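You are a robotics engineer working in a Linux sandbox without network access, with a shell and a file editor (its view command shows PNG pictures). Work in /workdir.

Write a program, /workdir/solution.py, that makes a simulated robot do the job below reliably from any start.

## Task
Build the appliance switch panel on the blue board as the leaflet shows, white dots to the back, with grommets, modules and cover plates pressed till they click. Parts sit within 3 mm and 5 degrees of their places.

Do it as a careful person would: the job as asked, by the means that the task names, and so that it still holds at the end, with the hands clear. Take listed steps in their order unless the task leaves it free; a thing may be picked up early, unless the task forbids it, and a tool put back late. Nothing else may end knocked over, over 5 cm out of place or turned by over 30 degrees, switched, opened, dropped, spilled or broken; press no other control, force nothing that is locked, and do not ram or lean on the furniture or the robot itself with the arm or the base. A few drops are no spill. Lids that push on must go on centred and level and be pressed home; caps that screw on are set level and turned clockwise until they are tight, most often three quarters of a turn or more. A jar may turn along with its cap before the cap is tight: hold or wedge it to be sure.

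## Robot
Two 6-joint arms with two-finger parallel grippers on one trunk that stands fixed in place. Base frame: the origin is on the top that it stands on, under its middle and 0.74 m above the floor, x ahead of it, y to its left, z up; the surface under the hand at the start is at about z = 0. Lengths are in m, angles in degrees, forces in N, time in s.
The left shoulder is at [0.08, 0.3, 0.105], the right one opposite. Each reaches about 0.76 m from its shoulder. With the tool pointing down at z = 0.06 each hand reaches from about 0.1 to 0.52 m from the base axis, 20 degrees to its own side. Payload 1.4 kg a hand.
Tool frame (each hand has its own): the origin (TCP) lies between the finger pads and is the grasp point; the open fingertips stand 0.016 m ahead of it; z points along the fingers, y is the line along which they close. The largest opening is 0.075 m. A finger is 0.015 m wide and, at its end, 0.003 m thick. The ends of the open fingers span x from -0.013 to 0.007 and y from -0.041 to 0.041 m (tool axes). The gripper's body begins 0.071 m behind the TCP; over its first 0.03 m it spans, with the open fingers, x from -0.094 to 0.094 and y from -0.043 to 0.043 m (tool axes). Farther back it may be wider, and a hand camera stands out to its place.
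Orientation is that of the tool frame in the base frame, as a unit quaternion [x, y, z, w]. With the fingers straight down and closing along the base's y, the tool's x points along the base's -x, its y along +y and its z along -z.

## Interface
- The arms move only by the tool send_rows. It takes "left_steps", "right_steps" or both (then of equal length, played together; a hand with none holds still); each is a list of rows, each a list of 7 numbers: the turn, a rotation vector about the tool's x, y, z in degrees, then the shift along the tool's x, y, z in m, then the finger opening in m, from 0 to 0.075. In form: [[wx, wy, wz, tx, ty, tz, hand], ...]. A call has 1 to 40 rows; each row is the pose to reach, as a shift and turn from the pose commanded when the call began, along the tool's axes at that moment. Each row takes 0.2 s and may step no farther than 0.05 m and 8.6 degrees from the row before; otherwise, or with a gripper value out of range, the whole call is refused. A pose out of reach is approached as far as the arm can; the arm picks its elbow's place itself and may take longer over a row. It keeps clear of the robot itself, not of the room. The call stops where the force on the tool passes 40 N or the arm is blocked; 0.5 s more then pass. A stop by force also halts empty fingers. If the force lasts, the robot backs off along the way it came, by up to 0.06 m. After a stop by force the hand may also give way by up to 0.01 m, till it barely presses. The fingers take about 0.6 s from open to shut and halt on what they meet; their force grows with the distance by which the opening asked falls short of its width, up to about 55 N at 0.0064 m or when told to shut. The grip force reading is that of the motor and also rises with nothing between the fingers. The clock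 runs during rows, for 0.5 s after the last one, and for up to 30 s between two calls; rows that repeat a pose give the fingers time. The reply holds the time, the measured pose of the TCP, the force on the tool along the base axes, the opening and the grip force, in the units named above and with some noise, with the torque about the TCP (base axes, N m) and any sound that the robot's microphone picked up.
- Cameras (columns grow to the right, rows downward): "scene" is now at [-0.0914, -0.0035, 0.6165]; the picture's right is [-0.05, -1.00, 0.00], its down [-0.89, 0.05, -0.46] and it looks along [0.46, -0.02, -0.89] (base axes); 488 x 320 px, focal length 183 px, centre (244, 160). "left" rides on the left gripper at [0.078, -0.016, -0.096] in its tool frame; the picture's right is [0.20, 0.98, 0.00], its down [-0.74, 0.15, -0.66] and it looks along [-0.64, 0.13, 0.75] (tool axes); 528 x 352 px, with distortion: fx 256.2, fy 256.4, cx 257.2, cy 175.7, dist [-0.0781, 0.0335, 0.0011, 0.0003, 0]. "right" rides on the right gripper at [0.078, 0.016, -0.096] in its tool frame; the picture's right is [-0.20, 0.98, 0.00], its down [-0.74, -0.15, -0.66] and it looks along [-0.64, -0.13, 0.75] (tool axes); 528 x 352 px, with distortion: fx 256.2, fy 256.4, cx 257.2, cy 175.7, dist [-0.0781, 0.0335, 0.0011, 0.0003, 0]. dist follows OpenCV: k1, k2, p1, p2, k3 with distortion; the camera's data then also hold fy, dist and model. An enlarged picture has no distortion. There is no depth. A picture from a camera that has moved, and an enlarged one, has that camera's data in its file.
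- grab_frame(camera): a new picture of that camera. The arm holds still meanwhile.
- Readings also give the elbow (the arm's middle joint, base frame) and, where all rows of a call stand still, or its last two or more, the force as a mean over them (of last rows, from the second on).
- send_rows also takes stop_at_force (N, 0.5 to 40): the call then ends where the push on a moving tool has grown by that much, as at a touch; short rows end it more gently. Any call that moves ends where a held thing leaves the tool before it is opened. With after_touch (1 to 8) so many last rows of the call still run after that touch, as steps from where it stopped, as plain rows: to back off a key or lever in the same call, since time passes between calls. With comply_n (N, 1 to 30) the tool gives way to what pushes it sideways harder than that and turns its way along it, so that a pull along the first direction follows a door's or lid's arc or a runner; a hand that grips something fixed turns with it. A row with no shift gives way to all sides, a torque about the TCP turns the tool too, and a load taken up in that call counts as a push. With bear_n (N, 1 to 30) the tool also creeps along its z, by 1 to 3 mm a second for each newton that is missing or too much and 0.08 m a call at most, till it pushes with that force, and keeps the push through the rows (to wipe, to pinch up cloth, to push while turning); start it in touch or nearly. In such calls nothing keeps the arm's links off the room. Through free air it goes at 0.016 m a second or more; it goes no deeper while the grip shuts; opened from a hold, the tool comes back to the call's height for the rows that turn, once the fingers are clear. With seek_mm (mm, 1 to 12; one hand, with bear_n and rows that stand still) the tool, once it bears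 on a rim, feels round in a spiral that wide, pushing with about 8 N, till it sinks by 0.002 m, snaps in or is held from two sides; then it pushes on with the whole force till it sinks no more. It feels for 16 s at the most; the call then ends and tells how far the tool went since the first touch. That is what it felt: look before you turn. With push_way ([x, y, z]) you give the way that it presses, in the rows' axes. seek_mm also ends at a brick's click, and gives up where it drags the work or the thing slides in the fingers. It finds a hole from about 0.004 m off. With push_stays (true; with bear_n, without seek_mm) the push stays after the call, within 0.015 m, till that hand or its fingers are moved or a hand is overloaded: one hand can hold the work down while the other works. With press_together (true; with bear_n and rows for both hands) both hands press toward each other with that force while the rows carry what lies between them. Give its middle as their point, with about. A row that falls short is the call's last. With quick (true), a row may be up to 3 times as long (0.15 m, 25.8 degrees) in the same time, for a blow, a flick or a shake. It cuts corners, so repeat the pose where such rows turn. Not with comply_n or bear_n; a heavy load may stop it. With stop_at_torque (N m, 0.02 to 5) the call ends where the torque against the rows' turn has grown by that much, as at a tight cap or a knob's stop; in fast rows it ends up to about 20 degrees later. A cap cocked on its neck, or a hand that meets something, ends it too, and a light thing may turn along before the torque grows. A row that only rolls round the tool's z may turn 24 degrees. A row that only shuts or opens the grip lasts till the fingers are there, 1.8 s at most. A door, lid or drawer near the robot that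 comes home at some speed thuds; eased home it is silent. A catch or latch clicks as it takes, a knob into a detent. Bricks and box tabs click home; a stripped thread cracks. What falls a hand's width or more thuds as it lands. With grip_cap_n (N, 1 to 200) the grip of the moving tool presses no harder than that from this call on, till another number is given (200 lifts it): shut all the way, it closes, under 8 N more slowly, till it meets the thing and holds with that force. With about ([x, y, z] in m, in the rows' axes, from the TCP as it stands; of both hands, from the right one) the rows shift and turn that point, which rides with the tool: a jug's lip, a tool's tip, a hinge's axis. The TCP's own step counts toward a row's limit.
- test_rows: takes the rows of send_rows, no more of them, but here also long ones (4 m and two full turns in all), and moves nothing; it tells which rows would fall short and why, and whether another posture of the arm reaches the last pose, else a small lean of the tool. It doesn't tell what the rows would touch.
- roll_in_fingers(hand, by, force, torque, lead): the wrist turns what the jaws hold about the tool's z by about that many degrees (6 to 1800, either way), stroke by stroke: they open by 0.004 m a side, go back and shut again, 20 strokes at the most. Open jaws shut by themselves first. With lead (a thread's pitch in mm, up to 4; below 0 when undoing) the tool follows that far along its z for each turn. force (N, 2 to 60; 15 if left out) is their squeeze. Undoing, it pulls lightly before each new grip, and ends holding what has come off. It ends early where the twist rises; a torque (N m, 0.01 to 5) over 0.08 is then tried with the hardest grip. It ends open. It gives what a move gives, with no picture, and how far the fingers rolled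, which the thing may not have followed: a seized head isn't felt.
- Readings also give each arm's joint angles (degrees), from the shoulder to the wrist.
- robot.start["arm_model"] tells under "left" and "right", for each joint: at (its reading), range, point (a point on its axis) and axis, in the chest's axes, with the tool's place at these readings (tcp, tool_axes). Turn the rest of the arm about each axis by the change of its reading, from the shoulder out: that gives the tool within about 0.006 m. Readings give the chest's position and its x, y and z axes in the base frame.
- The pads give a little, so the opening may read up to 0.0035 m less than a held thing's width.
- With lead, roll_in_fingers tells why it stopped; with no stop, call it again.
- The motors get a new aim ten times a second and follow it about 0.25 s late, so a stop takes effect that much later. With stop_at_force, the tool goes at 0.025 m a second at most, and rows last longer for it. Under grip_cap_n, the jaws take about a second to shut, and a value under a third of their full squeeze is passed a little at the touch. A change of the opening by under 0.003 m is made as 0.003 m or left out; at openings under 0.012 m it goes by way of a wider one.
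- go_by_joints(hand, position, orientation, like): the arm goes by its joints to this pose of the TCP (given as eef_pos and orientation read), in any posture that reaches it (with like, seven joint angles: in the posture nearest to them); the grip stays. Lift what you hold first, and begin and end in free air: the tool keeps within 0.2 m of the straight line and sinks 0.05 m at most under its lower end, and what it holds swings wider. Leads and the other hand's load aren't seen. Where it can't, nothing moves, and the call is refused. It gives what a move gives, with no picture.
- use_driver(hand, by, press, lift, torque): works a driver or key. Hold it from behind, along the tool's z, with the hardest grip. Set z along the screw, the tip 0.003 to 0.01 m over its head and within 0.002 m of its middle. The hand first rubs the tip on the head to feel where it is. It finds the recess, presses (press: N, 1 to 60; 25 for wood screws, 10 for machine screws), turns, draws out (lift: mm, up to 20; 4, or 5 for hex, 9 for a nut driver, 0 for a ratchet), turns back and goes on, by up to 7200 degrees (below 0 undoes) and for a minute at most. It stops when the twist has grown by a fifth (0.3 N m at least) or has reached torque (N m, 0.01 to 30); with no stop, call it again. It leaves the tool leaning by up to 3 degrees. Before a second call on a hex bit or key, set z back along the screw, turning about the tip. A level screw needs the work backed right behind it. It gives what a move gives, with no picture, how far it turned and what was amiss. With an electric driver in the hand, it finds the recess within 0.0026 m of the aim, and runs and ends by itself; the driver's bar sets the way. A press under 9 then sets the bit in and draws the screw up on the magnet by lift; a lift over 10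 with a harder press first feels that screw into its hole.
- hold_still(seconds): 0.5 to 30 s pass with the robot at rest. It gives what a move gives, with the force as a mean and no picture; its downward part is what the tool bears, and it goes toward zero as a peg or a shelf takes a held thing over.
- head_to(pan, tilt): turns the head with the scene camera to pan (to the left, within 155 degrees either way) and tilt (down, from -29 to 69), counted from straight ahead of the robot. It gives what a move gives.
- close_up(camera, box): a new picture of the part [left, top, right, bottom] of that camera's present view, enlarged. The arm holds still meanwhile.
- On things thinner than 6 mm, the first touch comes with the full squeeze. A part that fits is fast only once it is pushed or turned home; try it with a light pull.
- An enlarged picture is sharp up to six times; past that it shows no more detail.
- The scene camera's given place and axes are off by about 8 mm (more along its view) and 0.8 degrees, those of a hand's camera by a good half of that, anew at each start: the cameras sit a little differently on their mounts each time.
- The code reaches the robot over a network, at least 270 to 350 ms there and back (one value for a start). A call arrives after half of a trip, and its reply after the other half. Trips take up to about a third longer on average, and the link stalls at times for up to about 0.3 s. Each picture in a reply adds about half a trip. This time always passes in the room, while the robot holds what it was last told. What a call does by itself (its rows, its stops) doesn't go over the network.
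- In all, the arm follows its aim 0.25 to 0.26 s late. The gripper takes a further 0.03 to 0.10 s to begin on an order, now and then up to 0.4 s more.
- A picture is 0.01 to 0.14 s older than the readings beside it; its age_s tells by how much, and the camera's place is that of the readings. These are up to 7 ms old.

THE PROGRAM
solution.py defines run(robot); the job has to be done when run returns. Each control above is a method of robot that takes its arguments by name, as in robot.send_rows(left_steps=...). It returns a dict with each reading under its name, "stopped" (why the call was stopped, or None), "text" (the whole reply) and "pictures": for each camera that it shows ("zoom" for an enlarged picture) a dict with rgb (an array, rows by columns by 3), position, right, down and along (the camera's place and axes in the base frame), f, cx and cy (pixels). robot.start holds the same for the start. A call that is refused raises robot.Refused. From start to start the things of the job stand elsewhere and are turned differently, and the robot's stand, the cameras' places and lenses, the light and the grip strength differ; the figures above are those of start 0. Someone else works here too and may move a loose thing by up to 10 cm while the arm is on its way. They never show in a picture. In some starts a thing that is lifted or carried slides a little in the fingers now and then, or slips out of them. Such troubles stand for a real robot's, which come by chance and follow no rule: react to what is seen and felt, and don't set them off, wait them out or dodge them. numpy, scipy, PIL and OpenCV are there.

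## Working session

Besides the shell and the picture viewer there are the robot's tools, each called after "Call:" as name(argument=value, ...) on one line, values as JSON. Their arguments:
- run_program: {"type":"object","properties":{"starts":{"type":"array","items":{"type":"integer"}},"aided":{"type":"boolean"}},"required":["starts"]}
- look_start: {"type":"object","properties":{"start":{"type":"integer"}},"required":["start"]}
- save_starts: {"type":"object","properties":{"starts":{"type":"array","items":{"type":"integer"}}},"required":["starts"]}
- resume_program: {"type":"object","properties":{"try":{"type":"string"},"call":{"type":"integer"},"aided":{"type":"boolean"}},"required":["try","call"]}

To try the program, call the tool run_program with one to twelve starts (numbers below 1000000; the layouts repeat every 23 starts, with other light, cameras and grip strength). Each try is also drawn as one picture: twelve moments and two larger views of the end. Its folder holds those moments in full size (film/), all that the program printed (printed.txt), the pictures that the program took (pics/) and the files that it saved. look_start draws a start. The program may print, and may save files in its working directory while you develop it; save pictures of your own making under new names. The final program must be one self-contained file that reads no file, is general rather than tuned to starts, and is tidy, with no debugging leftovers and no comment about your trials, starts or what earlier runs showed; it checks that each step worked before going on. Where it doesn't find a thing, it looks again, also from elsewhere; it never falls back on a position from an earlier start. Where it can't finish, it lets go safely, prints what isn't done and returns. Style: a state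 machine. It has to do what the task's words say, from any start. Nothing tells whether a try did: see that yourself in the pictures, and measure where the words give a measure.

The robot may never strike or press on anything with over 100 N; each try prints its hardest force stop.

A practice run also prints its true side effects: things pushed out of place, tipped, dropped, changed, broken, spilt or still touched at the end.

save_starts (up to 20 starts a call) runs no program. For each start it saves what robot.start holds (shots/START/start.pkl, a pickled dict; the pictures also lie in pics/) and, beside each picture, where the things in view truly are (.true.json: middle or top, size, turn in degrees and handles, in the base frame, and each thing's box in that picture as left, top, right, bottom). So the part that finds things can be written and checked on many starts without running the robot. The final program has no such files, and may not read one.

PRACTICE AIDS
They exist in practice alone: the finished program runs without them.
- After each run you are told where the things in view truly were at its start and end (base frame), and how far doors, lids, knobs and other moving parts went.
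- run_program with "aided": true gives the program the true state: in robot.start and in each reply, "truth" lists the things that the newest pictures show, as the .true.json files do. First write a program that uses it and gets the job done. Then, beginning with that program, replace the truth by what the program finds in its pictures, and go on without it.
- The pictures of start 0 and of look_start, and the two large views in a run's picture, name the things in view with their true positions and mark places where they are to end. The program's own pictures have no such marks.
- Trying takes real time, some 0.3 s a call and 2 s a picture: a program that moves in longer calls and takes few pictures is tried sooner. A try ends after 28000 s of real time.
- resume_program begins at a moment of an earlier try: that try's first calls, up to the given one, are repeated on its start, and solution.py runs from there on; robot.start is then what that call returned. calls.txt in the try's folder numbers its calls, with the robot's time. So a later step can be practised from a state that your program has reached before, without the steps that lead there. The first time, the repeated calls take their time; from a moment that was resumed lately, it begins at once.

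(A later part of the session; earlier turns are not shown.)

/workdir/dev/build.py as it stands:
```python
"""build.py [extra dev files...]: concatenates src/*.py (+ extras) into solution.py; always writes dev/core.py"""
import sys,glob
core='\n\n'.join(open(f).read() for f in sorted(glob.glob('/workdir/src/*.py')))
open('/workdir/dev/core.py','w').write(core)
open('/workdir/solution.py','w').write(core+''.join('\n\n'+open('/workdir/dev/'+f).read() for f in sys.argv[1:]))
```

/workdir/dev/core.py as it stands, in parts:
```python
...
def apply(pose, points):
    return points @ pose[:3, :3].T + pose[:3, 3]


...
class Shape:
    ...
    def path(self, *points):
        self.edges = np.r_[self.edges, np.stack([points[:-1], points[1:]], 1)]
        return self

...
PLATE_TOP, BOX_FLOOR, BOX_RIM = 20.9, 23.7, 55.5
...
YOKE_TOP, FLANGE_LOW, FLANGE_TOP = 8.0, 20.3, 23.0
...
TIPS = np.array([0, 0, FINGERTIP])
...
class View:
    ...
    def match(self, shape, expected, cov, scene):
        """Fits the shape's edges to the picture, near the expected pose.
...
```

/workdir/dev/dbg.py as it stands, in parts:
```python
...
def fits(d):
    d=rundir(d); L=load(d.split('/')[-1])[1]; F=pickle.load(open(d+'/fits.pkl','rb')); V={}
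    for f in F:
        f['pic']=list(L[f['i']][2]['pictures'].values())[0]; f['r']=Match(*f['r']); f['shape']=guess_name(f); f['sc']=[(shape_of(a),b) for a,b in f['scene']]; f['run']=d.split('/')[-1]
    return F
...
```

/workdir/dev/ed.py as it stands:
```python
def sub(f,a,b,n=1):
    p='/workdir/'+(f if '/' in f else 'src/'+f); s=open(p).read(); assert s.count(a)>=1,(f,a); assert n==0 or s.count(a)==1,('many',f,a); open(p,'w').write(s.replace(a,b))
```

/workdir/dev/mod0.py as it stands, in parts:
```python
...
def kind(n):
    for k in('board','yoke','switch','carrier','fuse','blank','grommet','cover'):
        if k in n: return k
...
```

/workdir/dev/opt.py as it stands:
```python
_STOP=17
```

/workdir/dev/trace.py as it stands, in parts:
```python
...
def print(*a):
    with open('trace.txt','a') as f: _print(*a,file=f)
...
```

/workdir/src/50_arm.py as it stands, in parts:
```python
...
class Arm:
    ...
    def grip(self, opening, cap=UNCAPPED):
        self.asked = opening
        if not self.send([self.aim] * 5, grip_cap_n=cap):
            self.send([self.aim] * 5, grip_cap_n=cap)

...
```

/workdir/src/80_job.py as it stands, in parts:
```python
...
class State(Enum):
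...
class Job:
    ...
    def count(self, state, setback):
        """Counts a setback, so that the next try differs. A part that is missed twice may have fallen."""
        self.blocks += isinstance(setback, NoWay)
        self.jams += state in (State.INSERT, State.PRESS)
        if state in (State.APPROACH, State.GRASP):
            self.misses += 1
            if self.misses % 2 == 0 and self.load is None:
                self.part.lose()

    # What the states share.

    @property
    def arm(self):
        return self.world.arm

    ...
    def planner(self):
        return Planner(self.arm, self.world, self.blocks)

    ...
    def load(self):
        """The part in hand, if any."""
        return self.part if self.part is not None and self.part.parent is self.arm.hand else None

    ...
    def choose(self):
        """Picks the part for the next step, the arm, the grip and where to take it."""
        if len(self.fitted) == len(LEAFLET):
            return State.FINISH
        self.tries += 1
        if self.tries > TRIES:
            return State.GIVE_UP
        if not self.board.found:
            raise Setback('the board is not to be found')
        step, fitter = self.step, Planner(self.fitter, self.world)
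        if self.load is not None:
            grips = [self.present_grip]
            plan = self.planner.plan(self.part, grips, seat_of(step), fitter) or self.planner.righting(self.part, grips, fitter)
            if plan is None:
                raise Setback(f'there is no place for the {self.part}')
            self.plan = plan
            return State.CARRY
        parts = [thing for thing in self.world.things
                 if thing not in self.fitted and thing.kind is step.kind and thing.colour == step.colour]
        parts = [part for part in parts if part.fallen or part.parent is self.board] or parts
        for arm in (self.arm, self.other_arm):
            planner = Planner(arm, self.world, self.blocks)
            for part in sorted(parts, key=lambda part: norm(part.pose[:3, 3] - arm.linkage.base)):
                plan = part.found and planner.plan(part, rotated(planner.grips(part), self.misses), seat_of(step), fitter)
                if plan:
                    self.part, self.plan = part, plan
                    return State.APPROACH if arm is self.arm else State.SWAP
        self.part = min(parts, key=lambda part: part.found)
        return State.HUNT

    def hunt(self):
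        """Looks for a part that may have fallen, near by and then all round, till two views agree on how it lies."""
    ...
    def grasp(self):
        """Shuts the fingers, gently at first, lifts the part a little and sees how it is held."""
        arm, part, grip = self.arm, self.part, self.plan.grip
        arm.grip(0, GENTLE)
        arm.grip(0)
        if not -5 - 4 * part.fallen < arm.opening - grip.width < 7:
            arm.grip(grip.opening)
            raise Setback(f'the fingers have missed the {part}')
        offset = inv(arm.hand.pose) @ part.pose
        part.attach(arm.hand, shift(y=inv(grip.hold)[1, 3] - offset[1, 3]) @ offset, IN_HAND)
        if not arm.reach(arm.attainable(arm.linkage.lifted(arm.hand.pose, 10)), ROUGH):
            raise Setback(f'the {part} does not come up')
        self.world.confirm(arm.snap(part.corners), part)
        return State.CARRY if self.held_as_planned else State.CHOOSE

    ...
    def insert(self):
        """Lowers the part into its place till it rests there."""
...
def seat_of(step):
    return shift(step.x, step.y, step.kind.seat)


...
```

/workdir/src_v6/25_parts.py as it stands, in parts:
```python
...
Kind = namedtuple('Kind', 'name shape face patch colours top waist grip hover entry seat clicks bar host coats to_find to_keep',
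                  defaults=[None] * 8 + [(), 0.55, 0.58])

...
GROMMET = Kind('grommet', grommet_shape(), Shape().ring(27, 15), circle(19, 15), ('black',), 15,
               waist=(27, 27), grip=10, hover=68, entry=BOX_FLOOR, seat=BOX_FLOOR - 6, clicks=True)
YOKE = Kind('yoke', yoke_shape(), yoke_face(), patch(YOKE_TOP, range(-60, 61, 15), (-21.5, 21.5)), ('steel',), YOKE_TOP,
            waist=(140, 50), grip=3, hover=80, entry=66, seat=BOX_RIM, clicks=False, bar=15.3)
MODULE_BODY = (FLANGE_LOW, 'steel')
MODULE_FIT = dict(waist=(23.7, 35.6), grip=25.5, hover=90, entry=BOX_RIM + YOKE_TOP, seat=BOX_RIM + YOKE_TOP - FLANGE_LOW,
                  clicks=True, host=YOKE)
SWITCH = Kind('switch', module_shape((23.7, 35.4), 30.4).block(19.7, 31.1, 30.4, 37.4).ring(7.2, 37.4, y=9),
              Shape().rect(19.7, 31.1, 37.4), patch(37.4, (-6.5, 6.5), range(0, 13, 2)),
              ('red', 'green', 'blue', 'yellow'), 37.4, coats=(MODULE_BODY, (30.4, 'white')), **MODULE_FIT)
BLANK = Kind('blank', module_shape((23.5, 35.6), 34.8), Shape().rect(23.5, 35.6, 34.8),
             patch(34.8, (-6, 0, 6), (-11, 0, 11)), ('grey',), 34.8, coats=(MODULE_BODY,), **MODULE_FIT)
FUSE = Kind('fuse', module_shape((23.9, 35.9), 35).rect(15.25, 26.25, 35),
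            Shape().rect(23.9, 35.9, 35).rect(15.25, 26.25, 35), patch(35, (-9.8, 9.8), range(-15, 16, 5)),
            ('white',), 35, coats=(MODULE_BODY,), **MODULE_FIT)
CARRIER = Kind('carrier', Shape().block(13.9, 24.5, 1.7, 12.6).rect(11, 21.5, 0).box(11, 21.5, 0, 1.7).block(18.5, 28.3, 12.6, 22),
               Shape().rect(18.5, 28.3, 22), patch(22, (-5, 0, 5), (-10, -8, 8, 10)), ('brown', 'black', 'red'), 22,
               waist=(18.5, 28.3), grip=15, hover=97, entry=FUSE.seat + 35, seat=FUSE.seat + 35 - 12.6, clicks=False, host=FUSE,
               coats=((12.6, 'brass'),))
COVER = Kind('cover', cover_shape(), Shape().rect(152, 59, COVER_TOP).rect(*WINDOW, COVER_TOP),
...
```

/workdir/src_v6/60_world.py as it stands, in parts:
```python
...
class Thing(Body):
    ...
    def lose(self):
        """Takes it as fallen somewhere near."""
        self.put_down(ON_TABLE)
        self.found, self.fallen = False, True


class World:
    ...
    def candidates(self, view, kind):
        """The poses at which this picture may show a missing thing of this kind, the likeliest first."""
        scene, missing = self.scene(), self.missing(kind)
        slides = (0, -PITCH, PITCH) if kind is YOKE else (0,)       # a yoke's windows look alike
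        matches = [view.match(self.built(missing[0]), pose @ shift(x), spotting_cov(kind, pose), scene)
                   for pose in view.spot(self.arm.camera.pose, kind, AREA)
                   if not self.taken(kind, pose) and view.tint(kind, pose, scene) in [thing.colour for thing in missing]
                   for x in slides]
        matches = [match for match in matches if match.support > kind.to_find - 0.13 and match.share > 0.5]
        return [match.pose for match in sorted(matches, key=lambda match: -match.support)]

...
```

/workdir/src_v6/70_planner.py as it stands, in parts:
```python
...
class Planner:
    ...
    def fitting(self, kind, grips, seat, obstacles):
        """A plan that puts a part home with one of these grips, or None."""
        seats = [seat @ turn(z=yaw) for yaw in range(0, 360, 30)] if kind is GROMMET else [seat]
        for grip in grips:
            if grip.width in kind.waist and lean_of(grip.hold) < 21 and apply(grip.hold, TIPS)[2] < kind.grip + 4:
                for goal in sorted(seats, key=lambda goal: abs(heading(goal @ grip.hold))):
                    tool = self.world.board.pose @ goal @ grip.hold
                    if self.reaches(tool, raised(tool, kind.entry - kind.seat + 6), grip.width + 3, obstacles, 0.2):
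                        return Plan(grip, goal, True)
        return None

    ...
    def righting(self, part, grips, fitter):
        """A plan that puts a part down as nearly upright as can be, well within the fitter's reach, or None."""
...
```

```bash
cd /workdir; cp src_v6/50_arm.py src/; cp src_v6/80_job.py src/; cd dev; python3 - <<'E'
from ed import sub
sub('25_parts.py','defaults=[None] * 8 + [(), 0.55, 0.58])','defaults=[None] * 8 + [(), 0.6, 0.58])')
sub('25_parts.py','waist=(27, 27), grip=10,','waist=(27, 27), grip=11,')
sub('25_parts.py','''MODULE_FIT = dict(waist=(23.7, 35.6), grip=25.5, hover=90, entry=BOX_RIM + YOKE_TOP, seat=BOX_RIM + YOKE_TOP - FLANGE_LOW,
                  clicks=True, host=YOKE)''','''MODULE_FIT = dict(waist=(23.7, 35.6), hover=90, entry=BOX_RIM + YOKE_TOP, seat=BOX_RIM + YOKE_TOP - FLANGE_LOW,
                  clicks=True, host=YOKE)''')
sub('25_parts.py',"37.4, coats=(MODULE_BODY, (30.4, 'white')), **MODULE_FIT)","37.4, grip=27, coats=(MODULE_BODY, (30.4, 'white')), **MODULE_FIT)")
sub('25_parts.py',"('grey',), 34.8, coats=(MODULE_BODY,), **MODULE_FIT)","('grey',), 34.8, grip=28, coats=(MODULE_BODY,), to_find=0.66, **MODULE_FIT)")
sub('25_parts.py',"('white',), 35, coats=(MODULE_BODY,), **MODULE_FIT)","('white',), 35, grip=28, coats=(MODULE_BODY,), to_find=0.66, **MODULE_FIT)")
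sub('25_parts.py',"waist=(18.5, 28.3), grip=15,","waist=(18.5, 28.3), grip=16,")
sub('25_parts.py',"coats=((12.6, 'brass'),))","coats=((12.6, 'brass'),), to_find=0.7)")
sub('60_world.py',"match.support > kind.to_find - 0.13 and match.share > 0.5]","match.support > 0.42 and match.share > 0.5]")
sub('70_planner.py',"and apply(grip.hold, TIPS)[2] < kind.grip + 4:","and -2.3 < apply(grip.hold, TIPS)[2] - kind.grip < 3.5:")
sub('80_job.py','''        if not -5 - 4 * part.fallen < arm.opening - grip.width < 7:
''','''        least, most = (-9, 7) if part.fallen else (-5, 2.5)
        if not least < arm.opening - grip.width < most:
''')
sub('80_job.py','''        """Counts a setback, so that the next try differs. A part that is missed twice may have fallen."""''','''        """Counts a setback, so that the next try differs.

        A part that is missed twice may have fallen; after twice more it is looked for afresh.
        """''')
sub('80_job.py','''                self.part.lose()

    # What''','''                self.part.lose()
                self.part.fallen = self.part.seen = self.misses % 4 > 0

    # What''')
sub('80_job.py','''            grips = [self.present_grip]
            plan = self.planner.plan(self.part, grips, seat_of(step), fitter) or self.planner.righting(self.part, grips, fitter)
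            if plan is None:
''','''            grips, take_anew = [self.present_grip], self.jams % 4 == 3
            plan = None if take_anew else self.planner.plan(self.part, grips, seat_of(step), fitter)
            plan = plan or self.planner.righting(self.part, grips, fitter)
            if plan is None:
''')
sub('80_job.py','''        return State.HUNT

''','''        return State.HUNT if self.arm is self.fitter else State.SWAP

''')
E
grep -n "dither\|DITHER" ../src/*; python3 - <<'E'
import sys; sys.path.insert(0,'/workdir/dev')
from dbg import *
import collections
D=collections.defaultdict(list)
for d in sorted(glob.glob('/workdir/runs/033*/fits.pkl')):
    F=pickle.load(open(d,'rb'))
    for f in F:
        if f['shape']=='board' and 'candidates' in f['by'] and f['r'][4]>.5: D[d.split('/')[-2]].append(round(float(f['r'][3]),2))
print(dict(D))
E
```

```text
../src/80_job.py:11:DITHER = ((0, 0), (0, 0.7), (0, -0.7), (0.7, 0), (-0.7, 0))     # of the aim, after a part has jammed
../src/80_job.py:134:        place = raised(self.target, height) @ shift(*DITHER[self.jams % len(DITHER)])
{'033_start46': [0.87, 0.51, 0.4, 0.34], '033_start47': [0.73, 0.44, 0.42], '033_start48': [0.79, 0.33, 0.38, 0.37], '033_start49': [0.91, 0.53, 0.37, 0.53, 0.33], '033_start50': [0.77, 0.47], '033_start51': [0.44, 0.67, 0.36], '033_start52': [0.87, 0.34, 0.37], '033_start53': [0.93, 0.37], '033_start54': [0.49, 0.91, 0.31, 0.53, 0.35], '033_start55': [0.88, 0.34, 0.42], '033_start56': [0.81, 0.49, 0.45], '033_start57': [0.95, 0.53, 0.42, 0.36]}
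```

```bash
cd /workdir; python3 dev/build.py rec.py opt.py trace.py; python3 -c "import solution"
```

```text
(no output)
```

Call:
run_program(starts=[58,59,60,61,62,63,64,65,72,73,76,80])

```text
start 58: the program ran to its end; ended at 1302 s after 814 calls; force stops 0; side effects: none; picture: runs/034_start58/film.png
truly, at the start (base frame, m): blue mounting board middle [0.308, -0.125, 0.033], turned -93.0 degrees; grid yoke middle [0.157, 0.082, 0.004], turned -70.0 degrees; grid yoke middle [0.308, 0.12, 0.004], turned -97.0 degrees; black fuse carrier middle [0.145, -0.241, 0.011], turned -103.0 degrees; red fuse carrier middle [0.233, -0.264, 0.011], turned -87.0 degrees; cable grommet middle [0.234, -0.327, 0.008], turned -90.0 degrees; brass cover plate middle [0.403, 0.099, 0.008], turned -100.0 degrees; cable grommet middle [0.467, -0.202, 0.008], turned -81.0 degrees; brass cover plate middle [0.496, 0.003, 0.008], turned -91.0 degrees; red switch module middle [0.426, -0.34, 0.019], turned -90.0 degrees; green switch module middle [0.301, -0.288, 0.019], turned -89.0 degrees; blue switch module middle [0.398, -0.472, 0.019], turned -124.0 degrees; yellow switch module middle [0.292, -0.388, 0.019], turned -82.0 degrees; grey blank module middle [0.398, -0.284, 0.018], turned -70.0 degrees; white fuse module middle [0.321, -0.333, 0.018], turned -96.0 degrees; white fuse module middle [0.365, -0.382, 0.018], turned -85.0 degrees
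truly, at the end (base frame, m): blue mounting board middle [0.307, -0.126, 0.033], turned -93.0 degrees; grid yoke middle [0.347, -0.128, 0.06], turned -93.0 degrees; grid yoke middle [0.267, -0.124, 0.06], turned -93.0 degrees; brown fuse carrier middle [0.267, -0.11, 0.078], turned -93.0 degrees; black fuse carrier middle [0.266, -0.138, 0.078], turned -93.0 degrees; red fuse carrier middle [0.265, -0.166, 0.078], turned -93.0 degrees; brass cover plate middle [0.347, -0.128, 0.064], turned -93.0 degrees; brass cover plate middle [0.267, -0.124, 0.064], turned -93.0 degrees; red switch module middle [0.349, -0.086, 0.063], turned -92.0 degrees; green switch module middle [0.348, -0.114, 0.063], turned -92.0 degrees; blue switch module middle [0.347, -0.142, 0.063], turned -92.0 degrees; yellow switch module middle [0.345, -0.17, 0.063], turned -92.0 degrees; grey blank module middle [0.269, -0.082, 0.062], turned -93.0 degrees; white fuse module middle [0.268, -0.11, 0.062], turned -93.0 degrees; white fuse module middle [0.267, -0.138, 0.062], turned -93.0 degrees; white fuse module middle [0.265, -0.166, 0.062], turned -93.0 degrees
fitted 17 calls 814

start 59: the program ran to its end; ended at 1489 s after 940 calls; force stops 0; side effects: none; picture: runs/034_start59/film.png
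truly, at the start (base frame, m): blue mounting board middle [0.317, -0.135, 0.033], turned -90.0 degrees; grid yoke middle [0.209, 0.1, 0.004], turned -98.0 degrees; grid yoke middle [0.31, 0.103, 0.004], turned -89.0 degrees; black fuse carrier middle [0.107, -0.158, 0.011], turned -100.0 degrees; red fuse carrier middle [0.225, -0.374, 0.011], turned -86.0 degrees; cable grommet middle [0.136, -0.431, 0.008], turned -73.0 degrees; brass cover plate middle [0.388, 0.074, 0.008], turned -94.0 degrees; cable grommet middle [0.463, -0.283, 0.008], turned -107.0 degrees; brass cover plate middle [0.563, 0.065, 0.008], turned -103.0 degrees; red switch module middle [0.444, -0.36, 0.019], turned -86.0 degrees; green switch module middle [0.288, -0.276, 0.019], turned -88.0 degrees; blue switch module middle [0.293, -0.495, 0.019], turned -89.0 degrees; yellow switch module middle [0.309, -0.401, 0.019], turned -88.0 degrees; grey blank module middle [0.38, -0.278, 0.018], turned -96.0 degrees; white fuse module middle [0.368, -0.333, 0.018], turned -85.0 degrees; white fuse module middle [0.371, -0.411, 0.018], turned -117.0 degrees
truly, at the end (base frame, m): blue mounting board middle [0.317, -0.135, 0.033], turned -90.0 degrees; brown fuse carrier middle [0.277, -0.122, 0.078], turned -90.0 degrees; black fuse carrier middle [0.277, -0.15, 0.078], turned -89.0 degrees; red fuse carrier middle [0.277, -0.178, 0.078], turned -89.0 degrees; brass cover plate middle [0.357, -0.136, 0.064], turned -91.0 degrees; brass cover plate middle [0.277, -0.135, 0.064], turned -90.0 degrees; red switch module middle [0.357, -0.094, 0.063], turned -90.0 degrees; green switch module middle [0.357, -0.122, 0.063], turned -90.0 degrees; blue switch module middle [0.357, -0.15, 0.063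], turned -90.0 degrees; yellow switch module middle [0.357, -0.178, 0.063], turned -90.0 degrees; grey blank module middle [0.277, -0.093, 0.062], turned -90.0 degrees; white fuse module middle [0.277, -0.149, 0.062], turned -90.0 degrees; white fuse module middle [0.277, -0.177, 0.062], turned 90.0 degrees; white fuse module middle [0.277, -0.121, 0.062], turned -90.0 degrees; walnut parquet block middle [0.23, 0.3, 0.009], turned -90.0 degrees; black sample frame middle [0.326, 0.54, 0.018], turned -90.0 degrees
fitted 17 calls 940

start 60: the program ran to its end; ended at 844 s after 534 calls; force stops 1, the hardest at 40 N; side effects: none; picture: runs/034_start60/film.png
truly, at the start (base frame, m): blue mounting board middle [0.325, -0.143, 0.033], turned -88.0 degrees; grid yoke middle [0.152, 0.004, 0.004], turned -98.0 degrees; grid yoke middle [0.289, 0.09, 0.004], turned -115.0 degrees; brown fuse carrier middle [0.306, -0.441, 0.011], turned -98.0 degrees; black fuse carrier middle [0.134, -0.239, 0.011], turned -64.0 degrees; cable grommet middle [0.139, -0.452, 0.008], turned -62.0 degrees; brass cover plate middle [0.414, 0.102, 0.008], turned -90.0 degrees; cable grommet middle [0.504, -0.171, 0.008], turned -59.0 degrees; brass cover plate middle [0.496, 0.08, 0.008], turned -85.0 degrees; red switch module middle [0.446, -0.356, 0.019], turned -56.0 degrees; green switch module middle [0.301, -0.284, 0.019], turned -86.0 degrees; blue switch module middle [0.431, -0.446, 0.019], turned -94.0 degrees; yellow switch module middle [0.294, -0.386, 0.019], turned -95.0 degrees; grey blank module middle [0.398, -0.3, 0.018], turned -92.0 degrees; white fuse module middle [0.33, -0.333, 0.018], turned -98.0 degrees; white fuse module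 middle [0.362, -0.401, 0.018], turned -101.0 degrees
truly, at the end (base frame, m): blue mounting board middle [0.325, -0.143, 0.033], turned -88.0 degrees; grid yoke middle [0.352, -0.141, 0.06], turned -101.0 degrees; grid yoke middle [0.284, -0.144, 0.06], turned -88.0 degrees; brown fuse carrier middle [0.306, -0.441, 0.011], turned -98.0 degrees; black fuse carrier middle [0.134, -0.239, 0.011], turned -64.0 degrees; red fuse carrier middle [0.172, -0.331, 0.011], turned -65.0 degrees; brass cover plate middle [0.414, 0.102, 0.008], turned -90.0 degrees; brass cover plate middle [0.496, 0.08, 0.008], turned -85.0 degrees; red switch module middle [0.359, -0.099, 0.063], turned -100.0 degrees; green switch module middle [0.392, -0.355, 0.019], turned -90.0 degrees; blue switch module middle [0.431, -0.446, 0.019], turned -94.0 degrees; yellow switch module middle [0.294, -0.386, 0.019], turned -95.0 degrees; grey blank module middle [0.398, -0.3, 0.018], turned -92.0 degrees; white fuse module middle [0.33, -0.333, 0.018], turned -98.0 degrees; white fuse module middle [0.362, -0.401, 0.018], turned -101.0 degrees; white fuse module middle [0.304, -0.489, 0.018], turned -66.0 degrees
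fitted 5 calls 534

start 61: the program ran to its end; ended at 1471 s after 926 calls; force stops 0; side effects: none; picture: runs/034_start61/film.png
truly, at the start (base frame, m): blue mounting board middle [0.316, -0.14, 0.033], turned -86.0 degrees; grid yoke middle [0.213, 0.119, 0.004], turned -101.0 degrees; grid yoke middle [0.307, 0.091, 0.004], turned -84.0 degrees; brown fuse carrier middle [0.141, -0.267, 0.011], turned -128.0 degrees; black fuse carrier middle [0.136, -0.193, 0.011], turned -101.0 degrees; brass cover plate middle [0.41, 0.062, 0.008], turned -93.0 degrees; cable grommet middle [0.481, -0.211, 0.008], turned -87.0 degrees; brass cover plate middle [0.49, 0.075, 0.008], turned -90.0 degrees; red switch module middle [0.404, -0.333, 0.019], turned -86.0 degrees; green switch module middle [0.32, -0.279, 0.019], turned -87.0 degrees; blue switch module middle [0.412, -0.453, 0.019], turned -86.0 degrees; yellow switch module middle [0.32, -0.39, 0.019], turned -95.0 degrees; grey blank module middle [0.383, -0.285, 0.018], turned -90.0 degrees; white fuse module middle [0.324, -0.34, 0.018], turned -82.0 degrees; white fuse module middle [0.421, -0.406, 0.018], turned -79.0 degrees; white fuse module middle [0.328, -0.456, 0.018], turned -103.0 degrees
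truly, at the end (base frame, m): blue mounting board middle [0.316, -0.14, 0.033], turned -86.0 degrees; brown fuse carrier middle [0.274, -0.13, 0.078], turned -86.0 degrees; black fuse carrier middle [0.277, -0.158, 0.078], turned -86.0 degrees; red fuse carrier middle [0.279, -0.185, 0.078], turned -85.0 degrees; brass cover plate middle [0.356, -0.137, 0.064], turned -85.0 degrees; brass cover plate middle [0.276, -0.143, 0.064], turned -86.0 degrees; red switch module middle [0.352, -0.095, 0.063], turned -85.0 degrees; green switch module middle [0.354, -0.123, 0.063], turned -85.0 degrees; blue switch module middle [0.357, -0.151, 0.063], turned -85.0 degrees; yellow switch module middle [0.359, -0.179, 0.063], turned -85.0 degrees; grey blank module middle [0.273, -0.102, 0.062], turned -85.0 degrees; white fuse module middle [0.275, -0.129, 0.062], turned -85.0 degrees; white fuse module middle [0.279, -0.185, 0.062], turned -85.0 degrees; white fuse module middle [0.277, -0.157, 0.062], turned -85.0 degrees; walnut parquet block middle [0.23, 0.3, 0.009], turned -90.0 degrees; black sample frame middle [0.326, 0.54, 0.018], turned -90.0 degrees
fitted 17 calls 926

start 62: the program ran to its end; ended at 730 s after 510 calls; force stops 0; side effects: none; picture: runs/034_start62/film.png
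truly, at the start (base frame, m): blue mounting board middle [0.331, -0.134, 0.033], turned -99.0 degrees; grid yoke middle [0.109, 0.035, 0.004], turned -70.0 degrees; grid yoke middle [0.26, 0.112, 0.004], turned -101.0 degrees; black fuse carrier middle [0.143, -0.228, 0.011], turned -90.0 degrees; red fuse carrier middle [0.171, -0.308, 0.011], turned -106.0 degrees; cable grommet middle [0.144, -0.448, 0.008], turned -122.0 degrees; brass cover plate middle [0.399, 0.107, 0.008], turned -91.0 degrees; cable grommet middle [0.509, -0.2, 0.008], turned -91.0 degrees; brass cover plate middle [0.484, 0.123, 0.008], turned -93.0 degrees; red switch module middle [0.466, -0.354, 0.019], turned -99.0 degrees; green switch module middle [0.3, -0.294, 0.019], turned -89.0 degrees; blue switch module middle [0.394, -0.497, 0.019], turned -84.0 degrees; yellow switch module middle [0.377, -0.344, 0.019], turned -73.0 degrees; grey blank module middle [0.389, -0.288, 0.018], turned -92.0 degrees; white fuse module middle [0.31, -0.366, 0.018], turned -99.0 degrees; white fuse module middle [0.438, -0.415, 0.018], turned -113.0 degrees
truly, at the end (base frame, m): blue mounting board middle [0.331, -0.134, 0.033], turned -99.0 degrees; grid yoke middle [0.109, 0.035, 0.004], turned -70.0 degrees; grid yoke middle [0.26, 0.112, 0.004], turned -101.0 degrees; black fuse carrier middle [0.143, -0.228, 0.011], turned -90.0 degrees; red fuse carrier middle [0.171, -0.308, 0.011], turned -106.0 degrees; brass cover plate middle [0.399, 0.107, 0.008], turned -91.0 degrees; cable grommet middle [0.292, -0.127, 0.026], turned -128.0 degrees; brass cover plate middle [0.484, 0.123, 0.008], turned -93.0 degrees; red switch module middle [0.466, -0.354, 0.019], turned -99.0 degrees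; green switch module middle [0.3, -0.294, 0.019], turned -89.0 degrees; blue switch module middle [0.394, -0.497, 0.019], turned -84.0 degrees; yellow switch module middle [0.377, -0.344, 0.019], turned -73.0 degrees; grey blank module middle [0.389, -0.288, 0.018], turned -92.0 degrees; white fuse module middle [0.31, -0.366, 0.018], turned -99.0 degrees; white fuse module middle [0.438, -0.415, 0.018], turned -113.0 degrees; white fuse module middle [0.297, -0.473, 0.018], turned -76.0 degrees
fitted 2 calls 510

start 63: the program ran to its end; ended at 1538 s after 873 calls; force stops 0; side effects: none; picture: runs/034_start63/film.png
truly, at the start (base frame, m): blue mounting board middle [0.346, -0.088, 0.033], turned -86.0 degrees; grid yoke middle [0.171, 0.109, 0.004], turned -106.0 degrees; grid yoke middle [0.277, 0.162, 0.004], turned -101.0 degrees; brown fuse carrier middle [0.286, -0.374, 0.011], turned -109.0 degrees; black fuse carrier middle [0.208, -0.24, 0.011], turned -67.0 degrees; red fuse carrier middle [0.119, -0.201, 0.011], turned -80.0 degrees; brass cover plate middle [0.392, 0.16, 0.008], turned -91.0 degrees; cable grommet middle [0.453, -0.241, 0.008], turned -99.0 degrees; brass cover plate middle [0.487, 0.134, 0.008], turned -91.0 degrees; red switch module middle [0.404, -0.298, 0.019], turned -68.0 degrees; green switch module middle [0.296, -0.242, 0.019], turned -80.0 degrees; yellow switch module middle [0.179, -0.299, 0.019], turned -119.0 degrees; grey blank module middle [0.372, -0.237, 0.018], turned -109.0 degrees; white fuse module middle [0.308, -0.302, 0.018], turned -83.0 degrees; white fuse module middle [0.43, -0.375, 0.018], turned -98.0 degrees; white fuse module middle [0.364, -0.404, 0.018], turned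 -109.0 degrees
truly, at the end (base frame, m): blue mounting board middle [0.345, -0.088, 0.033], turned -86.0 degrees; brown fuse carrier middle [0.304, -0.077, 0.078], turned -85.0 degrees; black fuse carrier middle [0.307, -0.104, 0.078], turned -86.0 degrees; red fuse carrier middle [0.308, -0.133, 0.078], turned -86.0 degrees; brass cover plate middle [0.385, -0.086, 0.064], turned -86.0 degrees; brass cover plate middle [0.305, -0.091, 0.064], turned -86.0 degrees; red switch module middle [0.382, -0.044, 0.063], turned -85.0 degrees; green switch module middle [0.384, -0.072, 0.063], turned -86.0 degrees; blue switch module middle [0.386, -0.099, 0.063], turned -86.0 degrees; yellow switch module middle [0.388, -0.127, 0.063], turned -86.0 degrees; grey blank module middle [0.303, -0.049, 0.062], turned -86.0 degrees; white fuse module middle [0.304, -0.077, 0.062], turned -86.0 degrees; white fuse module middle [0.308, -0.133, 0.062], turned -86.0 degrees; white fuse module middle [0.306, -0.105, 0.062], turned -86.0 degrees; walnut parquet block middle [0.23, 0.35, 0.009], turned -90.0 degrees; green glass shade middle [0.165, -0.645, 0.06], turned -90.0 degrees
fitted 17 calls 873

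start 64: the program ran to its end; ended at 1392 s after 851 calls; force stops 0; side effects: none; picture: runs/034_start64/film.png
truly, at the start (base frame, m): blue mounting board middle [0.312, -0.099, 0.033], turned -86.0 degrees; grid yoke middle [0.126, 0.062, 0.004], turned -87.0 degrees; grid yoke middle [0.231, 0.151, 0.004], turned -86.0 degrees; brown fuse carrier middle [0.345, -0.239, 0.011], turned -90.0 degrees; black fuse carrier middle [0.149, -0.198, 0.011], turned -108.0 degrees; red fuse carrier middle [0.163, -0.272, 0.011], turned -91.0 degrees; brass cover plate middle [0.397, 0.143, 0.008], turned -86.0 degrees; cable grommet middle [0.462, -0.155, 0.008], turned -84.0 degrees; brass cover plate middle [0.49, 0.112, 0.008], turned -95.0 degrees; red switch module middle [0.391, -0.296, 0.019], turned -102.0 degrees; green switch module middle [0.294, -0.242, 0.019], turned -90.0 degrees; blue switch module middle [0.317, -0.455, 0.019], turned -82.0 degrees; yellow switch module middle [0.291, -0.34, 0.019], turned -80.0 degrees; grey blank module middle [0.405, -0.246, 0.018], turned -89.0 degrees; white fuse module middle [0.291, -0.289, 0.018], turned -97.0 degrees; white fuse module middle [0.491, -0.292, 0.018], turned -80.0 degrees
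truly, at the end (base frame, m): blue mounting board middle [0.31, -0.102, 0.033], turned -87.0 degrees; brown fuse carrier middle [0.269, -0.091, 0.078], turned -86.0 degrees; black fuse carrier middle [0.271, -0.119, 0.078], turned -87.0 degrees; red fuse carrier middle [0.271, -0.146, 0.078], turned -87.0 degrees; brass cover plate middle [0.35, -0.1, 0.064], turned -87.0 degrees; brass cover plate middle [0.27, -0.104, 0.064], turned -87.0 degrees; red switch module middle [0.348, -0.058, 0.063], turned -87.0 degrees; green switch module middle [0.349, -0.086, 0.063], turned -87.0 degrees; blue switch module middle [0.35, -0.114, 0.063], turned -87.0 degrees; yellow switch module middle [0.352, -0.142, 0.063], turned -87.0 degrees; grey blank module middle [0.268, -0.062, 0.062], turned -87.0 degrees; white fuse module middle [0.269, -0.09, 0.062], turned -87.0 degrees; white fuse module middle [0.272, -0.146, 0.062], turned -87.0 degrees; white fuse module middle [0.27, -0.118, 0.062], turned -87.0 degrees; walnut parquet block middle [0.23, 0.35, 0.009], turned -90.0 degrees; walnut parquet block middle [0.3, 0.35, 0.009], turned -90.0 degrees
fitted 17 calls 851

start 65: the program ran to its end; ended at 1493 s after 939 calls; force stops 0; side effects: none; picture: runs/034_start65/film.png
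truly, at the start (base frame, m): blue mounting board middle [0.319, -0.219, 0.033], turned -91.0 degrees; grid yoke middle [0.124, -0.097, 0.004], turned -53.0 degrees; grid yoke middle [0.299, -0.011, 0.004], turned -82.0 degrees; brown fuse carrier middle [0.345, -0.555, 0.011], turned -53.0 degrees; black fuse carrier middle [0.251, -0.358, 0.011], turned -103.0 degrees; cable grommet middle [0.277, -0.572, 0.008], turned -120.0 degrees; brass cover plate middle [0.406, 0.013, 0.008], turned -83.0 degrees; cable grommet middle [0.487, -0.398, 0.008], turned -92.0 degrees; brass cover plate middle [0.496, -0.018, 0.008], turned -86.0 degrees; red switch module middle [0.419, -0.438, 0.019], turned -60.0 degrees; green switch module middle [0.311, -0.356, 0.019], turned -92.0 degrees; blue switch module middle [0.443, -0.498, 0.019], turned -94.0 degrees; yellow switch module middle [0.323, -0.505, 0.019], turned -104.0 degrees; grey blank module middle [0.489, -0.27, 0.018], turned -127.0 degrees; white fuse module middle [0.289, -0.447, 0.018], turned -109.0 degrees; white fuse module middle [0.383, -0.497, 0.018], turned -90.0 degrees
truly, at the end (base frame, m): blue mounting board middle [0.318, -0.218, 0.033], turned -91.0 degrees; brown fuse carrier middle [0.278, -0.204, 0.078], turned -91.0 degrees; black fuse carrier middle [0.277, -0.232, 0.078], turned -90.0 degrees; red fuse carrier middle [0.277, -0.26, 0.078], turned -90.0 degrees; brass cover plate middle [0.358, -0.219, 0.064], turned -91.0 degrees; brass cover plate middle [0.278, -0.218, 0.064], turned -91.0 degrees; red switch module middle [0.359, -0.177, 0.063], turned -91.0 degrees; green switch module middle [0.358, -0.205, 0.063], turned -91.0 degrees; blue switch module middle [0.358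, -0.233, 0.063], turned -91.0 degrees; yellow switch module middle [0.358, -0.261, 0.063], turned -90.0 degrees; grey blank module middle [0.279, -0.176, 0.062], turned -91.0 degrees; white fuse module middle [0.278, -0.204, 0.062], turned -91.0 degrees; white fuse module middle [0.278, -0.26, 0.062], turned -91.0 degrees; white fuse module middle [0.278, -0.232, 0.062], turned -90.0 degrees; black sample frame middle [0.326, 0.44, 0.018], turned -90.0 degrees; walnut parquet block middle [0.23, 0.2, 0.009], turned -90.0 degrees
fitted 17 calls 939

start 72: the program ran to its end; ended at 1314 s after 808 calls; force stops 0; side effects: none; picture: runs/034_start72/film.png
truly, at the start (base frame, m): blue mounting board middle [0.339, -0.136, 0.033], turned -88.0 degrees; grid yoke middle [0.104, -0.018, 0.004], turned -108.0 degrees; grid yoke middle [0.264, 0.082, 0.004], turned -86.0 degrees; black fuse carrier middle [0.175, -0.161, 0.011], turned -104.0 degrees; red fuse carrier middle [0.217, -0.317, 0.011], turned -113.0 degrees; brass cover plate middle [0.398, 0.078, 0.008], turned -86.0 degrees; cable grommet middle [0.404, -0.278, 0.008], turned -113.0 degrees; brass cover plate middle [0.488, 0.093, 0.008], turned -85.0 degrees; red switch module middle [0.477, -0.339, 0.019], turned -65.0 degrees; green switch module middle [0.322, -0.271, 0.019], turned -96.0 degrees; blue switch module middle [0.501, -0.414, 0.019], turned -61.0 degrees; yellow switch module middle [0.319, -0.392, 0.019], turned -114.0 degrees; grey blank module middle [0.391, -0.325, 0.018], turned -88.0 degrees; white fuse module middle [0.298, -0.321, 0.018], turned -75.0 degrees; white fuse module middle [0.406, -0.377, 0.018], turned -109.0 degrees; white fuse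 module middle [0.335, -0.442, 0.018], turned -89.0 degrees
truly, at the end (base frame, m): blue mounting board middle [0.335, -0.14, 0.033], turned -87.0 degrees; grid yoke middle [0.375, -0.138, 0.06], turned -86.0 degrees; grid yoke middle [0.295, -0.142, 0.06], turned -86.0 degrees; brown fuse carrier middle [0.295, -0.128, 0.078], turned -86.0 degrees; black fuse carrier middle [0.296, -0.157, 0.078], turned -86.0 degrees; red fuse carrier middle [0.297, -0.185, 0.078], turned -86.0 degrees; brass cover plate middle [0.375, -0.138, 0.064], turned -86.0 degrees; brass cover plate middle [0.295, -0.142, 0.064], turned -87.0 degrees; red switch module middle [0.373, -0.096, 0.063], turned -87.0 degrees; green switch module middle [0.374, -0.124, 0.063], turned -86.0 degrees; blue switch module middle [0.376, -0.152, 0.063], turned -87.0 degrees; yellow switch module middle [0.378, -0.18, 0.063], turned -86.0 degrees; grey blank module middle [0.293, -0.1, 0.062], turned -86.0 degrees; white fuse module middle [0.295, -0.128, 0.062], turned -86.0 degrees; white fuse module middle [0.298, -0.184, 0.062], turned -86.0 degrees; white fuse module middle [0.296, -0.156, 0.062], turned -87.0 degrees
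fitted 17 calls 808

start 73: the program ran to its end; ended at 1506 s after 915 calls; force stops 0; side effects: none; picture: runs/034_start73/film.png
truly, at the start (base frame, m): blue mounting board middle [0.362, -0.135, 0.033], turned -89.0 degrees; grid yoke middle [0.173, -0.013, 0.004], turned -126.0 degrees; grid yoke middle [0.308, 0.063, 0.004], turned -76.0 degrees; black fuse carrier middle [0.114, -0.177, 0.011], turned -93.0 degrees; red fuse carrier middle [0.172, -0.343, 0.011], turned -126.0 degrees; cable grommet middle [0.24, -0.445, 0.008], turned -113.0 degrees; brass cover plate middle [0.405, 0.1, 0.008], turned -97.0 degrees; cable grommet middle [0.474, -0.297, 0.008], turned -105.0 degrees; brass cover plate middle [0.49, 0.075, 0.008], turned -90.0 degrees; red switch module middle [0.413, -0.342, 0.019], turned -110.0 degrees; green switch module middle [0.194, -0.212, 0.019], turned -91.0 degrees; blue switch module middle [0.479, -0.443, 0.019], turned -73.0 degrees; yellow switch module middle [0.324, -0.391, 0.019], turned -95.0 degrees; grey blank module middle [0.386, -0.277, 0.018], turned -85.0 degrees; white fuse module middle [0.315, -0.336, 0.018], turned -61.0 degrees; white fuse module middle [0.4, -0.419, 0.018], turned -96.0 degrees
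truly, at the end (base frame, m): blue mounting board middle [0.362, -0.135, 0.033], turned -89.0 degrees; brown fuse carrier middle [0.321, -0.121, 0.078], turned -89.0 degrees; black fuse carrier middle [0.322, -0.149, 0.078], turned -89.0 degrees; red fuse carrier middle [0.322, -0.177, 0.078], turned -89.0 degrees; brass cover plate middle [0.402, -0.134, 0.064], turned -89.0 degrees; brass cover plate middle [0.322, -0.135, 0.064], turned -89.0 degrees; red switch module middle [0.401, -0.092, 0.063], turned -89.0 degrees; green switch module middle [0.402, -0.12, 0.063], turned -89.0 degrees; blue switch module middle [0.402, -0.148, 0.063], turned -89.0 degrees; yellow switch module middle [0.403, -0.176, 0.063], turned -89.0 degrees; grey blank module middle [0.321, -0.093, 0.062], turned -89.0 degrees; white fuse module middle [0.322, -0.121, 0.062], turned -89.0 degrees; white fuse module middle [0.323, -0.177, 0.062], turned -89.0 degrees; white fuse module middle [0.322, -0.149, 0.062], turned -89.0 degrees; walnut parquet block middle [0.23, 0.3, 0.009], turned -90.0 degrees; black sample frame middle [0.326, 0.54, 0.018], turned -90.0 degrees
fitted 17 calls 915

start 76: the program ran to its end; ended at 1375 s after 868 calls; force stops 0; side effects: none; picture: runs/034_start76/film.png
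truly, at the start (base frame, m): blue mounting board middle [0.321, -0.143, 0.033], turned -96.0 degrees; grid yoke middle [0.187, 0.059, 0.004], turned -80.0 degrees; grid yoke middle [0.276, 0.114, 0.004], turned -95.0 degrees; brown fuse carrier middle [0.315, -0.441, 0.011], turned -83.0 degrees; black fuse carrier middle [0.126, -0.19, 0.011], turned -98.0 degrees; red fuse carrier middle [0.235, -0.341, 0.011], turned -90.0 degrees; brass cover plate middle [0.402, 0.061, 0.008], turned -92.0 degrees; cable grommet middle [0.502, -0.27, 0.008], turned -107.0 degrees; brass cover plate middle [0.484, 0.085, 0.008], turned -87.0 degrees; red switch module middle [0.422, -0.328, 0.019], turned -91.0 degrees; green switch module middle [0.309, -0.285, 0.019], turned -90.0 degrees; blue switch module middle [0.484, -0.363, 0.019], turned -88.0 degrees; yellow switch module middle [0.308, -0.398, 0.019], turned -93.0 degrees; grey blank module middle [0.481, -0.208, 0.018], turned -61.0 degrees; white fuse module middle [0.294, -0.34, 0.018], turned -65.0 degrees; white fuse module middle [0.41, -0.38, 0.018], turned -119.0 degrees
truly, at the end (base frame, m): blue mounting board middle [0.321, -0.144, 0.033], turned -96.0 degrees; brown fuse carrier middle [0.283, -0.126, 0.078], turned -95.0 degrees; black fuse carrier middle [0.28, -0.154, 0.078], turned -95.0 degrees; red fuse carrier middle [0.277, -0.182, 0.078], turned -95.0 degrees; brass cover plate middle [0.361, -0.148, 0.064], turned -96.0 degrees; brass cover plate middle [0.281, -0.14, 0.064], turned -96.0 degrees; red switch module middle [0.365, -0.106, 0.063], turned -95.0 degrees; green switch module middle [0.362, -0.134, 0.063], turned -95.0 degrees; blue switch module middle [0.36, -0.162,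 0.063], turned -95.0 degrees; yellow switch module middle [0.357, -0.189, 0.063], turned -96.0 degrees; grey blank module middle [0.286, -0.098, 0.062], turned -95.0 degrees; white fuse module middle [0.28, -0.154, 0.062], turned -96.0 degrees; white fuse module middle [0.277, -0.181, 0.062], turned -95.0 degrees; white fuse module middle [0.283, -0.126, 0.062], turned -95.0 degrees; walnut parquet block middle [0.23, 0.3, 0.009], turned -90.0 degrees; walnut parquet block middle [0.3, 0.3, 0.009], turned -90.0 degrees
fitted 17 calls 868

start 80: the program ran to its end; ended at 1339 s after 852 calls; force stops 0; side effects: none; picture: runs/034_start80/film.png
truly, at the start (base frame, m): blue mounting board middle [0.313, -0.134, 0.033], turned -96.0 degrees; grid yoke middle [0.137, 0.044, 0.004], turned -78.0 degrees; grid yoke middle [0.273, 0.084, 0.004], turned -78.0 degrees; black fuse carrier middle [0.148, -0.224, 0.011], turned -65.0 degrees; red fuse carrier middle [0.258, -0.338, 0.011], turned -75.0 degrees; cable grommet middle [0.16, -0.471, 0.008], turned -110.0 degrees; brass cover plate middle [0.393, 0.082, 0.008], turned -99.0 degrees; cable grommet middle [0.415, -0.29, 0.008], turned -121.0 degrees; brass cover plate middle [0.487, 0.021, 0.008], turned -88.0 degrees; red switch module middle [0.418, -0.348, 0.019], turned -84.0 degrees; green switch module middle [0.312, -0.285, 0.019], turned -80.0 degrees; blue switch module middle [0.44, -0.465, 0.019], turned -92.0 degrees; yellow switch module middle [0.303, -0.404, 0.019], turned -91.0 degrees; grey blank module middle [0.498, -0.21, 0.018], turned -72.0 degrees; white fuse module middle [0.314, -0.355, 0.018], turned -95.0 degrees; white fuse module middle [0.374,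 -0.422, 0.018], turned -86.0 degrees
truly, at the end (base frame, m): blue mounting board middle [0.301, -0.106, 0.033], turned -96.0 degrees; brown fuse carrier middle [0.263, -0.088, 0.078], turned -96.0 degrees; black fuse carrier middle [0.26, -0.115, 0.078], turned -96.0 degrees; red fuse carrier middle [0.257, -0.144, 0.078], turned -95.0 degrees; brass cover plate middle [0.341, -0.109, 0.064], turned -95.0 degrees; brass cover plate middle [0.261, -0.102, 0.064], turned -96.0 degrees; red switch module middle [0.345, -0.068, 0.063], turned -95.0 degrees; green switch module middle [0.342, -0.096, 0.063], turned -95.0 degrees; blue switch module middle [0.34, -0.123, 0.063], turned -95.0 degrees; yellow switch module middle [0.337, -0.151, 0.063], turned -95.0 degrees; grey blank module middle [0.266, -0.06, 0.062], turned -96.0 degrees; white fuse module middle [0.263, -0.088, 0.062], turned -96.0 degrees; white fuse module middle [0.257, -0.143, 0.062], turned -96.0 degrees; white fuse module middle [0.26, -0.116, 0.062], turned -96.0 degrees; walnut parquet block middle [0.23, 0.3, 0.009], turned -90.0 degrees; black sample frame middle [0.326, 0.54, 0.018], turned -90.0 degrees
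fitted 17 calls 852
```

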